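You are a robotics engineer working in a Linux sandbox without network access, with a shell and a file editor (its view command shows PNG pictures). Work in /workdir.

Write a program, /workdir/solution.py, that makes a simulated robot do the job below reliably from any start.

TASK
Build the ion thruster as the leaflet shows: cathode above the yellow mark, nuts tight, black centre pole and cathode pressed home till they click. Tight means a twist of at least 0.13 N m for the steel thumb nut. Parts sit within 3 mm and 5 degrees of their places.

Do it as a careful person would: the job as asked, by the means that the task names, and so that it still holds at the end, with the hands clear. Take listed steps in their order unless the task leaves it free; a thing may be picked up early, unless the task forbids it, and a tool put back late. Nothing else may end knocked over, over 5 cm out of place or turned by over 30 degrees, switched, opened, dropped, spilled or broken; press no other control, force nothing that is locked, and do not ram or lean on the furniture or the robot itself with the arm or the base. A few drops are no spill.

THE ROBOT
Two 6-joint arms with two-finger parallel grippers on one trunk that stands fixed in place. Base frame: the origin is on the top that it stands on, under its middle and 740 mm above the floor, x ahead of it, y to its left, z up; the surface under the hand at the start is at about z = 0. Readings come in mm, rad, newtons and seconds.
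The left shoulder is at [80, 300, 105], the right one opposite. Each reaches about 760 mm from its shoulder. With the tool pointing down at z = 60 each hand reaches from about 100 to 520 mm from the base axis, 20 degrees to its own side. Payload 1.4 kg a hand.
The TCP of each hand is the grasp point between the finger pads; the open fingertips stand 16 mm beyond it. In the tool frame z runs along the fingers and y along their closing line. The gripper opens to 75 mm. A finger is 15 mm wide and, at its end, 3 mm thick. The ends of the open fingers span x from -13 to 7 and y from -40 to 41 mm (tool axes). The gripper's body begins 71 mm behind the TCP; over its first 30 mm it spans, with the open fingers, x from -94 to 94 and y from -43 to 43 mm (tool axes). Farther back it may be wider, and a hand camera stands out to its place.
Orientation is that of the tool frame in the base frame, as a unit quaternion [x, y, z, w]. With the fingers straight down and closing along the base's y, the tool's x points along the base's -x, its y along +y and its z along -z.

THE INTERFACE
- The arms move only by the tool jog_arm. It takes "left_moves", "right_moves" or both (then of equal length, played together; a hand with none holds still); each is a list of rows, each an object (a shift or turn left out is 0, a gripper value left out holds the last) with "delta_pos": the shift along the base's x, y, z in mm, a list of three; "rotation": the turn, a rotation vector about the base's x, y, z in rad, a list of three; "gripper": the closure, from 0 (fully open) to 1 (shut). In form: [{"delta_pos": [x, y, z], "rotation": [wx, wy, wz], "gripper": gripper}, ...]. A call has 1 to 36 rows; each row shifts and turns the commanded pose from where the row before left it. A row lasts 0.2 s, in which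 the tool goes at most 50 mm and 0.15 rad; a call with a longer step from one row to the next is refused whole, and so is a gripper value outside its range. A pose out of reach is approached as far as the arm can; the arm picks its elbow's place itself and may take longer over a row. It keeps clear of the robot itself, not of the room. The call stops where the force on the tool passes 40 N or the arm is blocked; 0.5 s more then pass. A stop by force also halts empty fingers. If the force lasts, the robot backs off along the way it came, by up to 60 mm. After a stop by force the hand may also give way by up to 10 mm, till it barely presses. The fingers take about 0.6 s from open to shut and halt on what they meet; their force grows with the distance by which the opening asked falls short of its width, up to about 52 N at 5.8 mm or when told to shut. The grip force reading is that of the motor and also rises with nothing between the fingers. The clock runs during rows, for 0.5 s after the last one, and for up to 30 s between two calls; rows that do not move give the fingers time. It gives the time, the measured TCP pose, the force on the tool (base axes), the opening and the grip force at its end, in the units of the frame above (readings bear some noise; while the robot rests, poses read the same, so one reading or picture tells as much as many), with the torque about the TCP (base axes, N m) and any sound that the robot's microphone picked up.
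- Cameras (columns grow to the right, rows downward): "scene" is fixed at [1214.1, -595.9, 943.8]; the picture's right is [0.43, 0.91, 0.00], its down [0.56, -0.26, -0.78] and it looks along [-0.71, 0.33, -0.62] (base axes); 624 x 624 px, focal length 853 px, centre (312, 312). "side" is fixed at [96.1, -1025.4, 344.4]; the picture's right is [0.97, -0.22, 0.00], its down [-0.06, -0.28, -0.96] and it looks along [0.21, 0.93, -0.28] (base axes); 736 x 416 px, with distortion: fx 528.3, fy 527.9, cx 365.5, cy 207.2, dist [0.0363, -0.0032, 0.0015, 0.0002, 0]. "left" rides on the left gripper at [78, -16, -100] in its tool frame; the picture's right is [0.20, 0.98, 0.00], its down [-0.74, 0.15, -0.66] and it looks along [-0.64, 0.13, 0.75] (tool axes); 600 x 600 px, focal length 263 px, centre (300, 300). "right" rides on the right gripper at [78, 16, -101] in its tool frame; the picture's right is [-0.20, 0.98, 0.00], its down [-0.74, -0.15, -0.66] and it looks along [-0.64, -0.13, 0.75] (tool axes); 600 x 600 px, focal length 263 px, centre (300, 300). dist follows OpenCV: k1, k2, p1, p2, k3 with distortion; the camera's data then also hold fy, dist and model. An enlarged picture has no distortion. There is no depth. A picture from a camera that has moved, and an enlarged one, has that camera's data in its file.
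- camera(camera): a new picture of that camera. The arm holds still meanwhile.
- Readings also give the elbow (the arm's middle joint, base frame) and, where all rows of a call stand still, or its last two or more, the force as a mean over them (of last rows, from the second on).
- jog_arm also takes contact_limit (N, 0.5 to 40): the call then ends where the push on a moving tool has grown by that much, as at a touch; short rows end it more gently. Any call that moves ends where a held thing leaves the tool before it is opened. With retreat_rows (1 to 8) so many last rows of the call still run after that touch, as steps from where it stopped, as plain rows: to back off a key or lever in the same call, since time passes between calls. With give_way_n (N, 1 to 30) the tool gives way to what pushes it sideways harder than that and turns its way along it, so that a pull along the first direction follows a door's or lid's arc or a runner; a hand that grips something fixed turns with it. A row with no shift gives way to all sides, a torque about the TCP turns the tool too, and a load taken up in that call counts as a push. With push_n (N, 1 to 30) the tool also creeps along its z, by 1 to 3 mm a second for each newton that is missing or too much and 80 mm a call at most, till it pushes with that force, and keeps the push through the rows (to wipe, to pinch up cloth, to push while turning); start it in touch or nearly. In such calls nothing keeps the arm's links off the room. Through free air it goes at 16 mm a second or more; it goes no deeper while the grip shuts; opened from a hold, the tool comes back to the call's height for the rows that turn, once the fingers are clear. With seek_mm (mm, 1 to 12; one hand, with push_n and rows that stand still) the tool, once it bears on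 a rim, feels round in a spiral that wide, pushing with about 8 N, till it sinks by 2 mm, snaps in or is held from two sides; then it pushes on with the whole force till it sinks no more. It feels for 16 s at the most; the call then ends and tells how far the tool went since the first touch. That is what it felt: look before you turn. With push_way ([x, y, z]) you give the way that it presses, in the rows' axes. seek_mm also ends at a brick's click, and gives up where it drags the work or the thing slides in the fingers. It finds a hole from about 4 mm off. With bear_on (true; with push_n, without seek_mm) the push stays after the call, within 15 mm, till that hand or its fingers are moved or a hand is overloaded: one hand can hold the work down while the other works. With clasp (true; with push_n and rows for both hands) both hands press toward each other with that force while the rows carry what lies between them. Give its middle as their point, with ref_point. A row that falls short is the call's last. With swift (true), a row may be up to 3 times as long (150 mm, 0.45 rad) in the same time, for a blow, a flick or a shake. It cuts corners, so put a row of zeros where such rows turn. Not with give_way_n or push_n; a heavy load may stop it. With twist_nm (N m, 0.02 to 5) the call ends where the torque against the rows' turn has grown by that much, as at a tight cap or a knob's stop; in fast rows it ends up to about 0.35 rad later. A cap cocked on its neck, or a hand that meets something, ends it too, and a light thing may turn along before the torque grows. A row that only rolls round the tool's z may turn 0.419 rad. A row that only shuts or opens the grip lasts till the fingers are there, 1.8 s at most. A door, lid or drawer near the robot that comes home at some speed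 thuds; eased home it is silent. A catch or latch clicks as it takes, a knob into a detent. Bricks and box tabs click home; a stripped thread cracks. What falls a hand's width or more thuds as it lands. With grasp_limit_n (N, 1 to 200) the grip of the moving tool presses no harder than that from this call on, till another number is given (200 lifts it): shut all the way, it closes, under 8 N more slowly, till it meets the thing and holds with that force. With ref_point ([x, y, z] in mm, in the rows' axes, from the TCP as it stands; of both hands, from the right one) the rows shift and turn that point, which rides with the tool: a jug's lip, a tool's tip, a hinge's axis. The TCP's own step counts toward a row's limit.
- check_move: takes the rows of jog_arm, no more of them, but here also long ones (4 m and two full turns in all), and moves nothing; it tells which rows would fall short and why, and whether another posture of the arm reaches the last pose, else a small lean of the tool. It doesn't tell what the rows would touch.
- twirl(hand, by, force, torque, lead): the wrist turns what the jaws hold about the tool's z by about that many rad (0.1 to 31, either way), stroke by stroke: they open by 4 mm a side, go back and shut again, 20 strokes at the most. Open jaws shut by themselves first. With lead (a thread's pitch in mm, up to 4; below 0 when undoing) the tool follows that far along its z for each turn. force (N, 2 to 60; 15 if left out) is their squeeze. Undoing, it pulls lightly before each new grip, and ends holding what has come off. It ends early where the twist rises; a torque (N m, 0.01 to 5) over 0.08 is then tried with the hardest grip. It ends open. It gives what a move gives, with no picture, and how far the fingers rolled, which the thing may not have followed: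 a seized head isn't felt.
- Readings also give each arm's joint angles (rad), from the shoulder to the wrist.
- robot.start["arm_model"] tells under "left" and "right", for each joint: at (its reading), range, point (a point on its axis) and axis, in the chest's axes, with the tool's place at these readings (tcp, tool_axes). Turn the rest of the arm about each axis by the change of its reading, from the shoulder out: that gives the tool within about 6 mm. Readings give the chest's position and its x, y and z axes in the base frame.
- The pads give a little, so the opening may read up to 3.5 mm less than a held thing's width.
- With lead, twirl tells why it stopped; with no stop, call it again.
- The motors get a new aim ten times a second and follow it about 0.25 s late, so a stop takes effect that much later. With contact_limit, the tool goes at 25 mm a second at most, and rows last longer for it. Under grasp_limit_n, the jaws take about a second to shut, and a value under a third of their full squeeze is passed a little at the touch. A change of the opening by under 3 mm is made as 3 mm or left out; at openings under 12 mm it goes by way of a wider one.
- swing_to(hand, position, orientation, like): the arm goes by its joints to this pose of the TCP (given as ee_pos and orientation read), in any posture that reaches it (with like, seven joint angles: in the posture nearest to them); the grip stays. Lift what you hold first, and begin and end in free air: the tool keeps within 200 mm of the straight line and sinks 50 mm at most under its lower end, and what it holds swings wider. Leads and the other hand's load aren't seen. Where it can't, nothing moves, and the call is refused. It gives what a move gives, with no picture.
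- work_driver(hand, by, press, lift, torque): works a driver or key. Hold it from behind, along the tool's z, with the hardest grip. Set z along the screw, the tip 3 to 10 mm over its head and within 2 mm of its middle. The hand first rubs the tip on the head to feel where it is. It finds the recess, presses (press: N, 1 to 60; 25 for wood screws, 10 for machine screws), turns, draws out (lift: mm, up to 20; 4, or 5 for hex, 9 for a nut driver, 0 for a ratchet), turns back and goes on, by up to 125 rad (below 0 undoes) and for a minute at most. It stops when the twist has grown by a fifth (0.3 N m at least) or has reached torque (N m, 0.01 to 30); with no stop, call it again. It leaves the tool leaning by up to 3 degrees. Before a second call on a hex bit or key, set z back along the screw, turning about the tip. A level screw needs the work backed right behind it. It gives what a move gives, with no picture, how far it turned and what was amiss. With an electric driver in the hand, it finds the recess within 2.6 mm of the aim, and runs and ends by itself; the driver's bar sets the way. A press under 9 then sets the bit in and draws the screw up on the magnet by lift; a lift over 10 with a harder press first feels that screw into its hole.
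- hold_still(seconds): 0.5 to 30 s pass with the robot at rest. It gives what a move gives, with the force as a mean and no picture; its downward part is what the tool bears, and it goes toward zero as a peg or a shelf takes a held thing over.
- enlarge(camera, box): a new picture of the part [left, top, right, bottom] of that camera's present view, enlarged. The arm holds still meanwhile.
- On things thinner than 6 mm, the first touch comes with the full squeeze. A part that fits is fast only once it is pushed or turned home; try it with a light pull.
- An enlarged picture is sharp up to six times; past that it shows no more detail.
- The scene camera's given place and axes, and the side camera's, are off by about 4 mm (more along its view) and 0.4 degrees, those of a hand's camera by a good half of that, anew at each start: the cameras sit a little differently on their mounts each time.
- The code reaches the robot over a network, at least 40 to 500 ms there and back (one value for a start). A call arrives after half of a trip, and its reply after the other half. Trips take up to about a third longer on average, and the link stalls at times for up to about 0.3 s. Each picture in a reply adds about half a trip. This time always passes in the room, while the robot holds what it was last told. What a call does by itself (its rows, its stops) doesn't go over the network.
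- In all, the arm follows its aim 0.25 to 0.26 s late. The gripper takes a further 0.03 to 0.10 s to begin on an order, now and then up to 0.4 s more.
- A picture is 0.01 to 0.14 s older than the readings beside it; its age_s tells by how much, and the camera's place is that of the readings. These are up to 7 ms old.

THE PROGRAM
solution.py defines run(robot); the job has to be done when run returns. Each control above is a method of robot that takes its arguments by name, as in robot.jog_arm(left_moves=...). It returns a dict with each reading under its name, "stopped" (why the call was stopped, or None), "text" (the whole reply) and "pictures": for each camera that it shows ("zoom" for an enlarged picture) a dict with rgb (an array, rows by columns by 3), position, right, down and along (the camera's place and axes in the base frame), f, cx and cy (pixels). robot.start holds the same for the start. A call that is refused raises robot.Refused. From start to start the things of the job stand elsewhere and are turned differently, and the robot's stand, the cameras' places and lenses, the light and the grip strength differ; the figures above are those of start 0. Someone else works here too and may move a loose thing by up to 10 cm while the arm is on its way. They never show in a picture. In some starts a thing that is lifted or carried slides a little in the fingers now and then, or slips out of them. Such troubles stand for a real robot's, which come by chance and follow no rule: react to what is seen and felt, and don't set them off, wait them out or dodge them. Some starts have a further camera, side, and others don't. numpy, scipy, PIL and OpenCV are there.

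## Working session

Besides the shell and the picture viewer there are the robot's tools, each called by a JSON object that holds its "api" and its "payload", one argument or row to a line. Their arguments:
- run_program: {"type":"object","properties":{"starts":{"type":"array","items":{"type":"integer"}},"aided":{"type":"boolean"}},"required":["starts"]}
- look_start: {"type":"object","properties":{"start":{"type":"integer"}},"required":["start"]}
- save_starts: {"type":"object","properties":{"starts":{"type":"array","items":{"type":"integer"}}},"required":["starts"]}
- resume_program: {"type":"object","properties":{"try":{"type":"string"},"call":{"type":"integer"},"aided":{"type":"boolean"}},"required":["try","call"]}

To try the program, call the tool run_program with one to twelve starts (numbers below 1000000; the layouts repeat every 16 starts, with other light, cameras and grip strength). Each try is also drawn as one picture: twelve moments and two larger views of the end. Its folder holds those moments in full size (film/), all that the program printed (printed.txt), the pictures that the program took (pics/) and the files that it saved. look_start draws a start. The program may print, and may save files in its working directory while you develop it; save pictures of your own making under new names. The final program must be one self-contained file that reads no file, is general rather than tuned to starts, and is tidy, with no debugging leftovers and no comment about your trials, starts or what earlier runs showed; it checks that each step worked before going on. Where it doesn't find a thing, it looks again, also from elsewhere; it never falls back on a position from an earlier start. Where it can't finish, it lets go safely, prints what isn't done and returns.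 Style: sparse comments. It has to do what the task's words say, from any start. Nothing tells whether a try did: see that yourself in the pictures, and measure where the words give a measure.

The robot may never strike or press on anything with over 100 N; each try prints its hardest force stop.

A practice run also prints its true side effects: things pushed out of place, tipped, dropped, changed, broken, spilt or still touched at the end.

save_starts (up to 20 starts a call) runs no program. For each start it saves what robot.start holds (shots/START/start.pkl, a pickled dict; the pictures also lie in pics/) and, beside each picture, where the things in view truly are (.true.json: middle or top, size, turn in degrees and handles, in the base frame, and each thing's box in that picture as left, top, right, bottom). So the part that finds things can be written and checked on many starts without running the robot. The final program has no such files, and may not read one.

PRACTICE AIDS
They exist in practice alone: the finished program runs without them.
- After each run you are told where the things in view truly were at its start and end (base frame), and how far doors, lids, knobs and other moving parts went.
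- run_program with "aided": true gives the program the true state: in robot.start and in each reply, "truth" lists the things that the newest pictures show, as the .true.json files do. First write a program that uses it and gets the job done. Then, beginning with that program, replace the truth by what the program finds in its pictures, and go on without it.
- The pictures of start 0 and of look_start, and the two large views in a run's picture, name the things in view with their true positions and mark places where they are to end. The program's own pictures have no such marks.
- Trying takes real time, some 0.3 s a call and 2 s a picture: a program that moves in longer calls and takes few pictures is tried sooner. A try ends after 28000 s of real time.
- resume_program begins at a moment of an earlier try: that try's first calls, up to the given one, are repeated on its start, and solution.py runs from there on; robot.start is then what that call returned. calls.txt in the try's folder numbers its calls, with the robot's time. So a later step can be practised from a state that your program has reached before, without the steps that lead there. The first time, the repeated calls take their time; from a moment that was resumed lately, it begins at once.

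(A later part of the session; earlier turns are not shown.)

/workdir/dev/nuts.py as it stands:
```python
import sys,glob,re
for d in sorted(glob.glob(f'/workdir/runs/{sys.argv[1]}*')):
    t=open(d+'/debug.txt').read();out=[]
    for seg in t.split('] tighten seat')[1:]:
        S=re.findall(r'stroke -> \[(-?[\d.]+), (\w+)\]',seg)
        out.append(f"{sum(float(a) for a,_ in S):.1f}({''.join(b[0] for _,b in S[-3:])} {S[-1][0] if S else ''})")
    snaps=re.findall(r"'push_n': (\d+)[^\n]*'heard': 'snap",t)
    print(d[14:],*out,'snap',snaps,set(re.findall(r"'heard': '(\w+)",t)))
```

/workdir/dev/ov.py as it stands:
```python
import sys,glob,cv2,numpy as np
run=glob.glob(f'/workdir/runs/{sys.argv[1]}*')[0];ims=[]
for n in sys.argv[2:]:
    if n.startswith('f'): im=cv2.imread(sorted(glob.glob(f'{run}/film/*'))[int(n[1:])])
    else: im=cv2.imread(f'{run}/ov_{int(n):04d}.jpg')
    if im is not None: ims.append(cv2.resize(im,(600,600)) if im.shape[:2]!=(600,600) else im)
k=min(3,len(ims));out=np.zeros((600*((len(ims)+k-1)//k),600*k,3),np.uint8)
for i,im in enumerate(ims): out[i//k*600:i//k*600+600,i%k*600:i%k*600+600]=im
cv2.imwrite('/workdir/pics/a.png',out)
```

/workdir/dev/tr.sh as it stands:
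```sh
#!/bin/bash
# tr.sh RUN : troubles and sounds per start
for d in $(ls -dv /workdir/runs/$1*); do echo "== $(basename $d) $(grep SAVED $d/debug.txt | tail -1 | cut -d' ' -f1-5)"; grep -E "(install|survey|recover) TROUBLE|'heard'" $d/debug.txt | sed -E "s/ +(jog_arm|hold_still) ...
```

{"api": "run_program", "payload": {
  "starts": [40,41,42,43,44,45,46,47,48,49,50,51]
}}

```text
start 40: the program ran to its end; ended at 1203 s after 758 calls; force stops 0; side effects: none; picture: runs/035_start40/film.png
truly, at the start (base frame, mm): small coil middle [290.0, 224.0, 23.0], turned -79.0 degrees; ceramic channel middle [256.0, -286.0, 28.0], turned -64.0 degrees; anode ring middle [375.0, -220.0, 13.0], turned -64.0 degrees; large coil middle [276.0, 298.0, 26.0], turned -79.0 degrees; large coil middle [303.0, 150.0, 26.0], turned -79.0 degrees; large coil middle [356.0, 277.0, 26.0], turned -79.0 degrees; large coil middle [371.0, 198.0, 26.0], turned -79.0 degrees; pole plate middle [413.0, -339.0, 16.0], turned -64.0 degrees; steel thumb nut middle [199.0, 287.0, 12.0], turned -79.0 degrees; steel thumb nut middle [208.0, 235.0, 12.0], turned -79.0 degrees; steel thumb nut middle [218.0, 184.0, 12.0], turned -79.0 degrees; steel thumb nut middle [227.0, 133.0, 12.0], turned -79.0 degrees; centre pole middle [288.0, -361.0, 12.0], turned -64.0 degrees; hollow cathode middle [177.0, -94.0, 8.0], turned -168.0 degrees; blue kit tray middle [348.0, -320.0, 6.0], turned -64.0 degrees; black kit tray middle [290.0, 224.0, 6.0], turned -79.0 degrees
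truly, at the end (base frame, mm): small coil middle [357.0, -51.0, 57.0], turned -113.0 degrees; ceramic channel middle [357.0, -52.0, 62.0], turned -27.0 degrees; anode ring middle [357.0, -52.0, 51.0], turned 45.0 degrees; large coil middle [317.0, -87.0, 60.0], turned 167.0 degrees; large coil middle [393.0, -92.0, 60.0], turned -163.0 degrees; large coil middle [321.0, -11.0, 60.0], turned -123.0 degrees; large coil middle [397.0, -16.0, 60.0], turned 93.0 degrees; pole plate middle [357.0, -52.0, 94.0], turned -93.0 degrees; steel thumb nut middle [317.0, -87.0, 94.0], turned 135.0 degrees; steel thumb nut middle [321.0, -12.0, 94.0], turned -141.0 degrees; steel thumb nut middle [397.0, -16.0, 94.0], turned -128.0 degrees; steel thumb nut middle [393.0, -92.0, 94.0], turned 117.0 degrees; centre pole middle [357.0, -52.0, 90.0], turned -6.0 degrees; hollow cathode middle [355.0, -91.0, 116.0], turned -156.0 degrees; cathode holder middle [318.0, -422.0, 16.0], turned -64.0 degrees; blue kit tray middle [348.0, -320.0, 6.0], turned -64.0 degrees
DONE True

start 41: the program ran to its end; ended at 1114 s after 741 calls; force stops 0; side effects: none; picture: runs/035_start41/film.png
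truly, at the start (base frame, mm): small coil middle [319.0, 196.0, 23.0], turned -87.0 degrees; ceramic channel middle [247.0, -230.0, 28.0], turned -90.0 degrees; anode ring middle [383.0, -224.0, 13.0], turned -90.0 degrees; large coil middle [316.0, 271.0, 26.0], turned -87.0 degrees; large coil middle [322.0, 121.0, 26.0], turned -87.0 degrees; large coil middle [392.0, 239.0, 26.0], turned -87.0 degrees; large coil middle [396.0, 159.0, 26.0], turned -87.0 degrees; pole plate middle [365.0, -347.0, 16.0], turned -90.0 degrees; steel thumb nut middle [238.0, 270.0, 12.0], turned -87.0 degrees; steel thumb nut middle [240.0, 218.0, 12.0], turned -87.0 degrees; steel thumb nut middle [242.0, 166.0, 12.0], turned -87.0 degrees; steel thumb nut middle [245.0, 114.0, 12.0], turned -87.0 degrees; centre pole middle [243.0, -312.0, 12.0], turned -90.0 degrees; hollow cathode middle [364.0, -158.0, 17.0], turned 100.0 degrees; blue kit tray middle [315.0, -302.0, 6.0], turned -90.0 degrees; black kit tray middle [319.0, 196.0, 6.0], turned -87.0 degrees
truly, at the end (base frame, mm): small coil middle [316.0, -53.0, 57.0], turned -115.0 degrees; ceramic channel middle [316.0, -53.0, 62.0], turned -68.0 degrees; anode ring middle [316.0, -52.0, 51.0], turned -58.0 degrees; large coil middle [279.0, -92.0, 60.0], turned 165.0 degrees; large coil middle [354.0, -89.0, 60.0], turned -155.0 degrees; large coil middle [276.0, -16.0, 60.0], turned -135.0 degrees; large coil middle [352.0, -14.0, 60.0], turned -164.0 degrees; pole plate middle [316.0, -53.0, 94.0], turned -88.0 degrees; steel thumb nut middle [279.0, -92.0, 94.0], turned -160.0 degrees; steel thumb nut middle [276.0, -16.0, 94.0], turned -16.0 degrees; steel thumb nut middle [352.0, -13.0, 94.0], turned -112.0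 degrees; steel thumb nut middle [355.0, -89.0, 94.0], turned 140.0 degrees; centre pole middle [315.0, -53.0, 90.0], turned -48.0 degrees; hollow cathode middle [317.0, -92.0, 116.0], turned -125.0 degrees; cathode holder middle [242.0, -380.0, 16.0], turned -90.0 degrees; blue kit tray middle [315.0, -302.0, 6.0], turned -90.0 degrees
Trouble: the thumb nut is not where it was
DONE True

start 42: the program ran to its end; ended at 1311 s after 742 calls; force stops 0; side effects: none; picture: runs/035_start42/film.png
truly, at the start (base frame, mm): small coil middle [335.0, 141.0, 23.0], turned -107.0 degrees; ceramic channel middle [278.0, -336.0, 28.0], turned -113.0 degrees; anode ring middle [406.0, -384.0, 13.0], turned -113.0 degrees; large coil middle [357.0, 213.0, 26.0], turned -107.0 degrees; large coil middle [314.0, 69.0, 26.0], turned -107.0 degrees; large coil middle [418.0, 158.0, 26.0], turned -107.0 degrees; large coil middle [395.0, 81.0, 26.0], turned -107.0 degrees; pole plate middle [341.0, -490.0, 16.0], turned -113.0 degrees; steel thumb nut middle [283.0, 238.0, 12.0], turned -107.0 degrees; steel thumb nut middle [268.0, 188.0, 12.0], turned -107.0 degrees; steel thumb nut middle [253.0, 138.0, 12.0], turned -107.0 degrees; steel thumb nut middle [238.0, 89.0, 12.0], turned -107.0 degrees; centre pole middle [242.0, -410.0, 12.0], turned -113.0 degrees; hollow cathode middle [225.0, -180.0, 8.0], turned -116.0 degrees; black kit tray middle [335.0, 141.0, 6.0], turned -107.0 degrees; blue kit tray middle [313.0, -429.0, 6.0], turned -113.0 degrees
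truly, at the end (base frame, mm): ceramic channel middle [351.0, -137.0, 62.0], turned -81.0 degrees; anode ring middle [352.0, -137.0, 51.0], turned -70.0 degrees; large coil middle [391.0, -174.0, 60.0], turned -174.0 degrees; large coil middle [313.0, -100.0, 60.0], turned -147.0 degrees; large coil middle [389.0, -98.0, 60.0], turned -126.0 degrees; pole plate middle [351.0, -137.0, 94.0], turned -89.0 degrees; steel thumb nut middle [314.0, -176.0, 94.0], turned 163.0 degrees; steel thumb nut middle [313.0, -100.0, 94.0], turned -152.0 degrees; steel thumb nut middle [389.0, -98.0, 94.0], turned -173.0 degrees; steel thumb nut middle [390.0, -174.0, 94.0], turned -158.0 degrees; centre pole middle [352.0, -137.0, 90.0], turned -54.0 degrees; hollow cathode middle [352.0, -177.0, 116.0], turned -91.0 degrees; cathode holder middle [216.0, -472.0, 16.0], turned -113.0 degrees; blue kit tray middle [313.0, -429.0, 6.0], turned -113.0 degrees; black kit tray middle [335.0, 141.0, 6.0], turned -107.0 degrees
Trouble: the small coil is not where it was
DONE True

start 43: the program ran to its end; ended at 1171 s after 731 calls; force stops 0; side effects: none; picture: runs/035_start43/film.png
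truly, at the start (base frame, mm): small coil middle [305.0, 36.0, 23.0], turned -118.0 degrees; ceramic channel middle [223.0, -414.0, 28.0], turned -111.0 degrees; anode ring middle [352.0, -457.0, 13.0], turned -111.0 degrees; large coil middle [341.0, 102.0, 26.0], turned -118.0 degrees; large coil middle [269.0, -30.0, 26.0], turned -118.0 degrees; large coil middle [390.0, 36.0, 26.0], turned -118.0 degrees; large coil middle [352.0, -35.0, 26.0], turned -118.0 degrees; pole plate middle [291.0, -566.0, 16.0], turned -111.0 degrees; steel thumb nut middle [273.0, 142.0, 12.0], turned -118.0 degrees; steel thumb nut middle [249.0, 96.0, 12.0], turned -118.0 degrees; steel thumb nut middle [224.0, 50.0, 12.0], turned -118.0 degrees; steel thumb nut middle [199.0, 4.0, 12.0], turned -118.0 degrees; centre pole middle [190.0, -489.0, 12.0], turned -111.0 degrees; hollow cathode middle [369.0, -501.0, 12.0], turned 161.0 degrees; cathode holder middle [165.0, -552.0, 16.0], turned -111.0 degrees; blue kit tray middle [261.0, -505.0, 6.0], turned -111.0 degrees
truly, at the end (base frame, mm): small coil middle [334.0, -236.0, 57.0], turned -162.0 degrees; ceramic channel middle [334.0, -236.0, 62.0], turned -64.0 degrees; anode ring middle [334.0, -237.0, 51.0], turned -76.0 degrees; large coil middle [294.0, -273.0, 60.0], turned -151.0 degrees; large coil middle [374.0, -200.0, 60.0], turned -152.0 degrees; large coil middle [298.0, -197.0, 60.0], turned 169.0 degrees; large coil middle [370.0, -276.0, 60.0], turned -162.0 degrees; pole plate middle [334.0, -237.0, 94.0], turned -93.0 degrees; steel thumb nut middle [295.0, -272.0, 94.0], turned 173.0 degrees; steel thumb nut middle [298.0, -196.0, 94.0], turned -178.0 degrees; steel thumb nut middle [374.0, -200.0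, 94.0], turned -176.0 degrees; steel thumb nut middle [371.0, -276.0, 94.0], turned 174.0 degrees; centre pole middle [334.0, -236.0, 90.0], turned -46.0 degrees; hollow cathode middle [332.0, -276.0, 116.0], turned 47.0 degrees; cathode holder middle [165.0, -552.0, 16.0], turned -111.0 degrees; blue kit tray middle [261.0, -506.0, 6.0], turned -111.0 degrees
Trouble: the centre pole is not between the fingers
Trouble: the centre pole slipped out of the fingers
Trouble: the large coil slipped out of the fingers
DONE True

start 44: the program ran to its end; ended at 1232 s after 720 calls; force stops 0; side effects: none; picture: runs/035_start44/film.png
truly, at the start (base frame, mm): small coil middle [279.0, 14.0, 23.0], turned -68.0 degrees; ceramic channel middle [218.0, -423.0, 28.0], turned -114.0 degrees; anode ring middle [345.0, -473.0, 13.0], turned -114.0 degrees; large coil middle [251.0, 84.0, 26.0], turned -68.0 degrees; large coil middle [307.0, -56.0, 26.0], turned -68.0 degrees; large coil middle [334.0, 79.0, 26.0], turned -68.0 degrees; large coil middle [363.0, 5.0, 26.0], turned -68.0 degrees; pole plate middle [279.0, -578.0, 16.0], turned -114.0 degrees; steel thumb nut middle [178.0, 58.0, 12.0], turned -68.0 degrees; steel thumb nut middle [197.0, 9.0, 12.0], turned -68.0 degrees; steel thumb nut middle [216.0, -39.0, 12.0], turned -68.0 degrees; steel thumb nut middle [235.0, -87.0, 12.0], turned -68.0 degrees; centre pole middle [181.0, -497.0, 12.0], turned -114.0 degrees; hollow cathode middle [211.0, -552.0, 12.0], turned 121.0 degrees; leaflet middle [653.0, -266.0, 133.0], turned -89.0 degrees; blue kit tray middle [251.0, -517.0, 6.0], turned -114.0 degrees
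truly, at the end (base frame, mm): small coil middle [376.0, -257.0, 57.0], turned -121.0 degrees; ceramic channel middle [376.0, -257.0, 62.0], turned -65.0 degrees; anode ring middle [375.0, -257.0, 51.0], turned -75.0 degrees; large coil middle [337.0, -295.0, 60.0], turned -89.0 degrees; large coil middle [413.0, -296.0, 60.0], turned -109.0 degrees; large coil middle [339.0, -218.0, 60.0], turned -150.0 degrees; large coil middle [415.0, -220.0, 60.0], turned -94.0 degrees; pole plate middle [376.0, -258.0, 94.0], turned -92.0 degrees; steel thumb nut middle [337.0, -295.0, 94.0], turned -159.0 degrees; steel thumb nut middle [339.0, -219.0, 94.0], turned -138.0 degrees; steel thumb nut middle [415.0, -220.0, 94.0], turned -128.0 degrees; steel thumb nut middle [413.0, -296.0, 94.0], turned -121.0 degrees; centre pole middle [376.0, -257.0, 90.0], turned -47.0 degrees; hollow cathode middle [375.0, -297.0, 116.0], turned -115.0 degrees; cathode holder middle [154.0, -559.0, 16.0], turned -114.0 degrees; blue kit tray middle [251.0, -517.0, 6.0], turned -114.0 degrees
Trouble: the large coil slipped out of the fingers
Trouble: the thumb nut is not where it was
DONE True

start 45: the program ran to its end; ended at 1518 s after 803 calls; force stops 0; side effects: none; picture: runs/035_start45/film.png
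truly, at the start (base frame, mm): small coil middle [416.0, 160.0, 23.0], turned -86.0 degrees; ceramic channel middle [295.0, -308.0, 28.0], turned -89.0 degrees; anode ring middle [431.0, -301.0, 13.0], turned -89.0 degrees; large coil middle [412.0, 234.0, 26.0], turned -86.0 degrees; large coil middle [421.0, 85.0, 26.0], turned -86.0 degrees; large coil middle [489.0, 204.0, 26.0], turned -86.0 degrees; large coil middle [494.0, 124.0, 26.0], turned -86.0 degrees; pole plate middle [414.0, -424.0, 16.0], turned -89.0 degrees; steel thumb nut middle [334.0, 233.0, 12.0], turned -86.0 degrees; steel thumb nut middle [337.0, 181.0, 12.0], turned -86.0 degrees; steel thumb nut middle [340.0, 129.0, 12.0], turned -86.0 degrees; steel thumb nut middle [344.0, 77.0, 12.0], turned -86.0 degrees; centre pole middle [292.0, -390.0, 12.0], turned -89.0 degrees; hollow cathode middle [246.0, -179.0, 8.0], turned 65.0 degrees; blue kit tray middle [364.0, -379.0, 6.0], turned -89.0 degrees; black kit tray middle [416.0, 160.0, 6.0], turned -86.0 degrees
truly, at the end (base frame, mm): small coil middle [388.0, -103.0, 57.0], turned -115.0 degrees; ceramic channel middle [387.0, -103.0, 62.0], turned -57.0 degrees; anode ring middle [387.0, -103.0, 51.0], turned -179.0 degrees; large coil middle [350.0, -142.0, 60.0], turned -155.0 degrees; large coil middle [426.0, -140.0, 60.0], turned -143.0 degrees; large coil middle [349.0, -66.0, 60.0], turned -125.0 degrees; large coil middle [424.0, -64.0, 60.0], turned -172.0 degrees; pole plate middle [387.0, -103.0, 94.0], turned -89.0 degrees; steel thumb nut middle [350.0, -142.0, 94.0], turned -146.0 degrees; steel thumb nut middle [348.0, -66.0, 94.0], turned -133.0 degrees; steel thumb nut middle [424.0, -64.0, 94.0], turned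 -136.0 degrees; steel thumb nut middle [426.0, -140.0, 94.0], turned -113.0 degrees; centre pole middle [387.0, -103.0, 90.0], turned -35.0 degrees; hollow cathode middle [388.0, -143.0, 116.0], turned -83.0 degrees; cathode holder middle [292.0, -458.0, 16.0], turned -89.0 degrees; blue kit tray middle [364.0, -379.0, 6.0], turned -89.0 degrees
Trouble: the large coil is not where it was
DONE True

start 46: the program ran to its end; ended at 1253 s after 724 calls; force stops 0; side effects: none; picture: runs/035_start46/film.png
truly, at the start (base frame, mm): small coil middle [332.0, 284.0, 23.0], turned -88.0 degrees; ceramic channel middle [325.0, -133.0, 28.0], turned -87.0 degrees; anode ring middle [460.0, -120.0, 13.0], turned -87.0 degrees; large coil middle [330.0, 359.0, 26.0], turned -88.0 degrees; large coil middle [335.0, 209.0, 26.0], turned -88.0 degrees; large coil middle [406.0, 327.0, 26.0], turned -88.0 degrees; large coil middle [408.0, 247.0, 26.0], turned -88.0 degrees; pole plate middle [449.0, -243.0, 16.0], turned -87.0 degrees; steel thumb nut middle [252.0, 360.0, 12.0], turned -88.0 degrees; steel thumb nut middle [253.0, 308.0, 12.0], turned -88.0 degrees; steel thumb nut middle [255.0, 256.0, 12.0], turned -88.0 degrees; steel thumb nut middle [257.0, 204.0, 12.0], turned -88.0 degrees; centre pole middle [325.0, -215.0, 12.0], turned -87.0 degrees; hollow cathode middle [203.0, -258.0, 8.0], turned -170.0 degrees; black kit tray middle [332.0, 284.0, 6.0], turned -88.0 degrees; cathode holder middle [329.0, -283.0, 16.0], turned -87.0 degrees
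truly, at the end (base frame, mm): small coil middle [344.0, 10.0, 57.0], turned -133.0 degrees; ceramic channel middle [344.0, 10.0, 62.0], turned -73.0 degrees; anode ring middle [344.0, 10.0, 51.0], turned -61.0 degrees; large coil middle [308.0, -31.0, 60.0], turned 156.0 degrees; large coil middle [384.0, -26.0, 60.0], turned -114.0 degrees; large coil middle [303.0, 45.0, 60.0], turned -144.0 degrees; large coil middle [379.0, 50.0, 60.0], turned -74.0 degrees; pole plate middle [344.0, 10.0, 94.0], turned -86.0 degrees; steel thumb nut middle [309.0, -31.0, 94.0], turned -178.0 degrees; steel thumb nut middle [304.0, 45.0, 94.0], turned -157.0 degrees; steel thumb nut middle [380.0, 50.0, 94.0], turned -125.0 degrees; steel thumb nut middle [385.0, -26.0, 94.0], turned -109.0 degrees; centre pole middle [344.0, 10.0, 90.0], turned -64.0 degrees; hollow cathode middle [347.0, -30.0, 116.0], turned -120.0 degrees; cathode holder middle [329.0, -283.0, 16.0], turned -87.0 degrees; black kit tray middle [332.0, 284.0, 6.0], turned -88.0 degrees
DONE True

start 47: the program ran to its end; ended at 1296 s after 744 calls; force stops 0; side effects: none; picture: runs/035_start47/film.png
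truly, at the start (base frame, mm): small coil middle [376.0, 96.0, 23.0], turned -111.0 degrees; ceramic channel middle [235.0, -278.0, 28.0], turned -109.0 degrees; anode ring middle [366.0, -317.0, 13.0], turned -109.0 degrees; large coil middle [402.0, 166.0, 26.0], turned -111.0 degrees; large coil middle [349.0, 25.0, 26.0], turned -111.0 degrees; large coil middle [460.0, 107.0, 26.0], turned -111.0 degrees; large coil middle [432.0, 32.0, 26.0], turned -111.0 degrees; pole plate middle [309.0, -427.0, 16.0], turned -109.0 degrees; steel thumb nut middle [331.0, 196.0, 12.0], turned -111.0 degrees; steel thumb nut middle [312.0, 147.0, 12.0], turned -111.0 degrees; steel thumb nut middle [294.0, 99.0, 12.0], turned -111.0 degrees; steel thumb nut middle [275.0, 50.0, 12.0], turned -111.0 degrees; centre pole middle [205.0, -354.0, 12.0], turned -109.0 degrees; hollow cathode middle [167.0, -394.0, 12.0], turned -90.0 degrees; blue kit tray middle [276.0, -368.0, 6.0], turned -109.0 degrees; black kit tray middle [376.0, 96.0, 6.0], turned -111.0 degrees
truly, at the end (base frame, mm): small coil middle [375.0, -145.0, 57.0], turned -137.0 degrees; ceramic channel middle [375.0, -145.0, 62.0], turned -85.0 degrees; anode ring middle [374.0, -145.0, 51.0], turned -175.0 degrees; large coil middle [333.0, -179.0, 60.0], turned 173.0 degrees; large coil middle [409.0, -187.0, 60.0], turned -166.0 degrees; large coil middle [341.0, -103.0, 60.0], turned -137.0 degrees; large coil middle [417.0, -112.0, 60.0], turned -127.0 degrees; pole plate middle [375.0, -145.0, 94.0], turned -96.0 degrees; steel thumb nut middle [333.0, -179.0, 94.0], turned -158.0 degrees; steel thumb nut middle [341.0, -103.0, 94.0], turned -149.0 degrees; steel thumb nut middle [417.0, -111.0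, 94.0], turned -160.0 degrees; steel thumb nut middle [409.0, -187.0, 94.0], turned -152.0 degrees; centre pole middle [375.0, -145.0, 90.0], turned -55.0 degrees; hollow cathode middle [370.0, -185.0, 116.0], turned 135.0 degrees; cathode holder middle [183.0, -421.0, 16.0], turned -109.0 degrees; blue kit tray middle [276.0, -369.0, 6.0], turned -109.0 degrees
DONE True

start 48: the program ran to its end; ended at 1082 s after 688 calls; force stops 0; side effects: none; picture: runs/035_start48/film.png
truly, at the start (base frame, mm): small coil middle [337.0, 168.0, 23.0], turned -63.0 degrees; ceramic channel middle [196.0, -317.0, 28.0], turned -86.0 degrees; anode ring middle [332.0, -302.0, 13.0], turned -86.0 degrees; large coil middle [303.0, 235.0, 26.0], turned -63.0 degrees; large coil middle [371.0, 101.0, 26.0], turned -63.0 degrees; large coil middle [386.0, 237.0, 26.0], turned -63.0 degrees; large coil middle [422.0, 166.0, 26.0], turned -63.0 degrees; pole plate middle [322.0, -426.0, 16.0], turned -86.0 degrees; steel thumb nut middle [232.0, 203.0, 12.0], turned -63.0 degrees; steel thumb nut middle [256.0, 156.0, 12.0], turned -63.0 degrees; steel thumb nut middle [279.0, 110.0, 12.0], turned -63.0 degrees; steel thumb nut middle [302.0, 63.0, 12.0], turned -63.0 degrees; centre pole middle [198.0, -399.0, 12.0], turned -86.0 degrees; hollow cathode middle [299.0, -542.0, 8.0], turned -25.0 degrees; black kit tray middle [337.0, 168.0, 6.0], turned -63.0 degrees; blue kit tray middle [269.0, -384.0, 6.0], turned -86.0 degrees
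truly, at the end (base frame, mm): small coil middle [347.0, -105.0, 57.0], turned -92.0 degrees; ceramic channel middle [347.0, -105.0, 62.0], turned -42.0 degrees; anode ring middle [347.0, -106.0, 51.0], turned -45.0 degrees; large coil middle [309.0, -67.0, 60.0], turned -103.0 degrees; large coil middle [386.0, -142.0, 60.0], turned -124.0 degrees; large coil middle [310.0, -144.0, 60.0], turned -152.0 degrees; large coil middle [385.0, -66.0, 60.0], turned -133.0 degrees; pole plate middle [347.0, -105.0, 94.0], turned -89.0 degrees; steel thumb nut middle [310.0, -144.0, 94.0], turned -117.0 degrees; steel thumb nut middle [309.0, -68.0, 94.0], turned 129.0 degrees; steel thumb nut middle [385.0, -67.0, 94.0], turned 133.0 degrees; steel thumb nut middle [386.0, -143.0, 94.0], turned -98.0 degrees; centre pole middle [347.0, -105.0, 90.0], turned -14.0 degrees; hollow cathode middle [347.0, -145.0, 116.0], turned 144.0 degrees; cathode holder middle [202.0, -467.0, 16.0], turned -86.0 degrees; blue kit tray middle [269.0, -384.0, 6.0], turned -86.0 degrees
Trouble: the ceramic channel is not where it was
DONE True

start 49: the program ran to its end; ended at 1151 s after 810 calls; force stops 0; side effects: none; picture: runs/035_start49/film.png
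truly, at the start (base frame, mm): small coil middle [235.0, 80.0, 23.0], turned -32.0 degrees; ceramic channel middle [418.0, -337.0, 28.0], turned -68.0 degrees; anode ring middle [542.0, -281.0, 13.0], turned -68.0 degrees; large coil middle [171.0, 120.0, 26.0], turned -32.0 degrees; large coil middle [298.0, 40.0, 26.0], turned -32.0 degrees; large coil middle [241.0, 165.0, 26.0], turned -32.0 degrees; large coil middle [309.0, 122.0, 26.0], turned -32.0 degrees; pole plate middle [571.0, -402.0, 16.0], turned -68.0 degrees; steel thumb nut middle [127.0, 56.0, 12.0], turned -32.0 degrees; steel thumb nut middle [171.0, 28.0, 12.0], turned -32.0 degrees; steel thumb nut middle [215.0, 0.0, 12.0], turned -32.0 degrees; steel thumb nut middle [259.0, -28.0, 12.0], turned -32.0 degrees; centre pole middle [445.0, -415.0, 12.0], turned -68.0 degrees; hollow cathode middle [622.0, -289.0, 12.0], turned -14.0 degrees; blue kit tray middle [508.0, -379.0, 6.0], turned -68.0 degrees; cathode holder middle [470.0, -478.0, 16.0], turned -68.0 degrees
truly, at the end (base frame, mm): small coil middle [392.0, -139.0, 57.0], turned -72.0 degrees; ceramic channel middle [392.0, -139.0, 62.0], turned -37.0 degrees; anode ring middle [392.0, -139.0, 51.0], turned -44.0 degrees; large coil middle [388.0, -193.0, 60.0], turned -31.0 degrees; large coil middle [445.0, -143.0, 60.0], turned -61.0 degrees; large coil middle [338.0, -135.0, 60.0], turned -81.0 degrees; large coil middle [396.0, -86.0, 60.0], turned -42.0 degrees; pole plate middle [392.0, -139.0, 94.0], turned -49.0 degrees; steel thumb nut middle [388.0, -193.0, 94.0], turned -109.0 degrees; steel thumb nut middle [338.0, -135.0, 94.0], turned -91.0 degrees; steel thumb nut middle [396.0, -85.0, 94.0], turned -84.0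 degrees; steel thumb nut middle [445.0, -143.0, 94.0], turned -62.0 degrees; centre pole middle [392.0, -139.0, 90.0], turned -27.0 degrees; hollow cathode middle [418.0, -169.0, 116.0], turned 125.0 degrees; cathode holder middle [470.0, -478.0, 16.0], turned -68.0 degrees; blue kit tray middle [508.0, -379.0, 6.0], turned -68.0 degrees
Trouble: the anode ring is not where it was
DONE True

start 50: the program ran to its end; ended at 1277 s after 730 calls; force stops 0; side effects: none; picture: runs/035_start50/film.png
truly, at the start (base frame, mm): small coil middle [245.0, -69.0, 23.0], turned -66.0 degrees; ceramic channel middle [366.0, -485.0, 28.0], turned -83.0 degrees; anode ring middle [501.0, -461.0, 13.0], turned -83.0 degrees; large coil middle [215.0, 0.0, 26.0], turned -66.0 degrees; large coil middle [275.0, -137.0, 26.0], turned -66.0 degrees; large coil middle [297.0, -2.0, 26.0], turned -66.0 degrees; large coil middle [330.0, -75.0, 26.0], turned -66.0 degrees; pole plate middle [498.0, -586.0, 16.0], turned -83.0 degrees; steel thumb nut middle [142.0, -29.0, 12.0], turned -66.0 degrees; steel thumb nut middle [163.0, -76.0, 12.0], turned -66.0 degrees; steel thumb nut middle [184.0, -124.0, 12.0], turned -66.0 degrees; steel thumb nut middle [205.0, -171.0, 12.0], turned -66.0 degrees; centre pole middle [373.0, -567.0, 12.0], turned -83.0 degrees; hollow cathode middle [366.0, -653.0, 12.0], turned 49.0 degrees; cathode holder middle [383.0, -633.0, 16.0], turned -83.0 degrees; blue kit tray middle [443.0, -548.0, 6.0], turned -83.0 degrees
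truly, at the end (base frame, mm): small coil middle [371.0, -285.0, 57.0], turned -112.0 degrees; ceramic channel middle [371.0, -285.0, 62.0], turned -48.0 degrees; anode ring middle [371.0, -285.0, 51.0], turned -58.0 degrees; large coil middle [336.0, -326.0, 60.0], turned -81.0 degrees; large coil middle [411.0, -320.0, 60.0], turned -101.0 degrees; large coil middle [330.0, -250.0, 60.0], turned -152.0 degrees; large coil middle [405.0, -244.0, 60.0], turned -92.0 degrees; pole plate middle [371.0, -285.0, 94.0], turned -85.0 degrees; steel thumb nut middle [336.0, -326.0, 94.0], turned -153.0 degrees; steel thumb nut middle [330.0, -250.0, 94.0], turned -139.0 degrees; steel thumb nut middle [406.0, -244.0, 94.0], turned -125.0 degrees; steel thumb nut middle [412.0, -320.0, 94.0], turned -115.0 degrees; centre pole middle [371.0, -285.0, 90.0], turned -38.0 degrees; hollow cathode middle [374.0, -324.0, 116.0], turned 45.0 degrees; cathode holder middle [382.0, -632.0, 16.0], turned -83.0 degrees; blue kit tray middle [443.0, -547.0, 6.0], turned -83.0 degrees
DONE True

start 51: the program ran to its end; ended at 1287 s after 749 calls; force stops 0; side effects: none; picture: runs/035_start51/film.png
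truly, at the start (base frame, mm): small coil middle [406.0, 188.0, 23.0], turned -92.0 degrees; ceramic channel middle [240.0, -222.0, 28.0], turned -97.0 degrees; anode ring middle [375.0, -233.0, 13.0], turned -97.0 degrees; large coil middle [409.0, 263.0, 26.0], turned -92.0 degrees; large coil middle [403.0, 113.0, 26.0], turned -92.0 degrees; large coil middle [483.0, 225.0, 26.0], turned -92.0 degrees; large coil middle [479.0, 145.0, 26.0], turned -92.0 degrees; pole plate middle [343.0, -352.0, 16.0], turned -97.0 degrees; steel thumb nut middle [331.0, 270.0, 12.0], turned -92.0 degrees; steel thumb nut middle [329.0, 218.0, 12.0], turned -92.0 degrees; steel thumb nut middle [327.0, 166.0, 12.0], turned -92.0 degrees; steel thumb nut middle [325.0, 114.0, 12.0], turned -92.0 degrees; centre pole middle [226.0, -303.0, 12.0], turned -97.0 degrees; hollow cathode middle [272.0, -137.0, 8.0], turned -82.0 degrees; blue kit tray middle [298.0, -302.0, 6.0], turned -97.0 degrees; black kit tray middle [406.0, 188.0, 6.0], turned -92.0 degrees
truly, at the end (base frame, mm): small coil middle [357.0, -49.0, 57.0], turned -128.0 degrees; ceramic channel middle [357.0, -49.0, 62.0], turned -82.0 degrees; anode ring middle [357.0, -50.0, 51.0], turned -70.0 degrees; large coil middle [316.0, -84.0, 60.0], turned 33.0 degrees; large coil middle [392.0, -90.0, 60.0], turned -119.0 degrees; large coil middle [322.0, -8.0, 60.0], turned -127.0 degrees; large coil middle [398.0, -14.0, 60.0], turned -87.0 degrees; pole plate middle [357.0, -49.0, 94.0], turned -95.0 degrees; steel thumb nut middle [316.0, -84.0, 94.0], turned -160.0 degrees; steel thumb nut middle [322.0, -8.0, 94.0], turned -143.0 degrees; steel thumb nut middle [398.0, -14.0, 94.0], turned -125.0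 degrees; steel thumb nut middle [392.0, -90.0, 94.0], turned -125.0 degrees; centre pole middle [357.0, -49.0, 90.0], turned -42.0 degrees; hollow cathode middle [353.0, -89.0, 116.0], turned -16.0 degrees; cathode holder middle [218.0, -371.0, 16.0], turned -97.0 degrees; blue kit tray middle [298.0, -302.0, 6.0], turned -97.0 degrees
DONE True
```

```bash
cd /workdir; python dev/nuts.py 035; dev/tr.sh 035_start43 | cut -c1-600; n=$(grep "examine cathode" runs/035_start42/debug.txt | tail -1 | cut -c2- | cut -d' ' -f1); m=$(grep "examine large coil" runs/035_start42/debug.txt | tail -1 | cut -c2- | cut -d' ' -f1); k=$(grep "examine ceramic" runs/035_start42/debug.txt | tail -1 | cut -c2- | cut -d' ' -f1);python dev/ov.py 035_start42 $k $m $n
```

```text
035_start40 40.0(FTT 0.04) 38.1(FTT 0.05) 38.1(FTT 0.07) 38.2(FTT 0.07) snap ['14', '14'] {'snap'}
035_start41 39.7(FTT 0.03) 38.2(FTT 0.06) 42.3(FTT 0.20) 38.2(FTT 0.09) snap ['23', '23'] {'snap'}
035_start42 38.1(FTT 0.19) 38.3(FTT 0.05) 38.2(FTT 0.04) 38.3(FTT 0.05) snap ['14', '14'] {'snap'}
035_start43 38.0(FTT 0.10) 38.8(FTT 0.09) 38.5(FTT 0.32) 38.3(FTT 0.24) snap ['23', '14'] {'snap', 'thud'}
035_start44 38.0(FTT 0.13) 38.1(FTT 0.02) 38.2(FTT 0.17) 38.1(FTT 0.04) snap ['14', '23'] {'snap'}
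035_start45 37.9(FTT 0.05) 38.1(FTT 0.03) 38.1(FTT 0.03) 38.1(FTT 0.06) snap ['14', '23'] {'snap'}
035_start46 38.0(FTT 0.21) 38.3(FTT 0.04) 38.2(FTT 0.17) 38.2(FTT 0.07) snap ['14', '14'] {'snap'}
035_start47 38.1(FTT 0.04) 38.0(FTT 0.04) 38.3(FTT 0.05) 38.3(FTT 0.03) snap ['14', '14'] {'snap'}
035_start48 38.0(FTT 0.09) 40.1(FTT 0.08) 40.3(FTT 0.03) 38.1(FTT 0.06) snap ['14', '14'] {'snap'}
035_start49 37.9(FTT 0.04) 38.2(FTT 0.07) 38.1(FTT 0.05) 38.1(FTT 0.03) snap ['14', '23'] {'snap'}
035_start50 37.9(FTT 0.06) 38.1(FTT 0.05) 38.2(FTT 0.13) 38.1(FTT 0.05) snap ['14', '14'] {'snap'}
035_start51 38.0(FTT 0.04) 38.1(FTT 0.11) 38.6(FTT 0.30) 38.4(FTT 0.28) snap ['14', '14'] {'snap'}
== 035_start43 [728 1378s] SAVED 728 s14
[173] install the centre pole is not between the fingers;[192] install the centre pole slipped out of the fingers;[232] heard snap;[274] heard thud;[274] install the large coil slipped out of the fingers;[724] heard snap;
```

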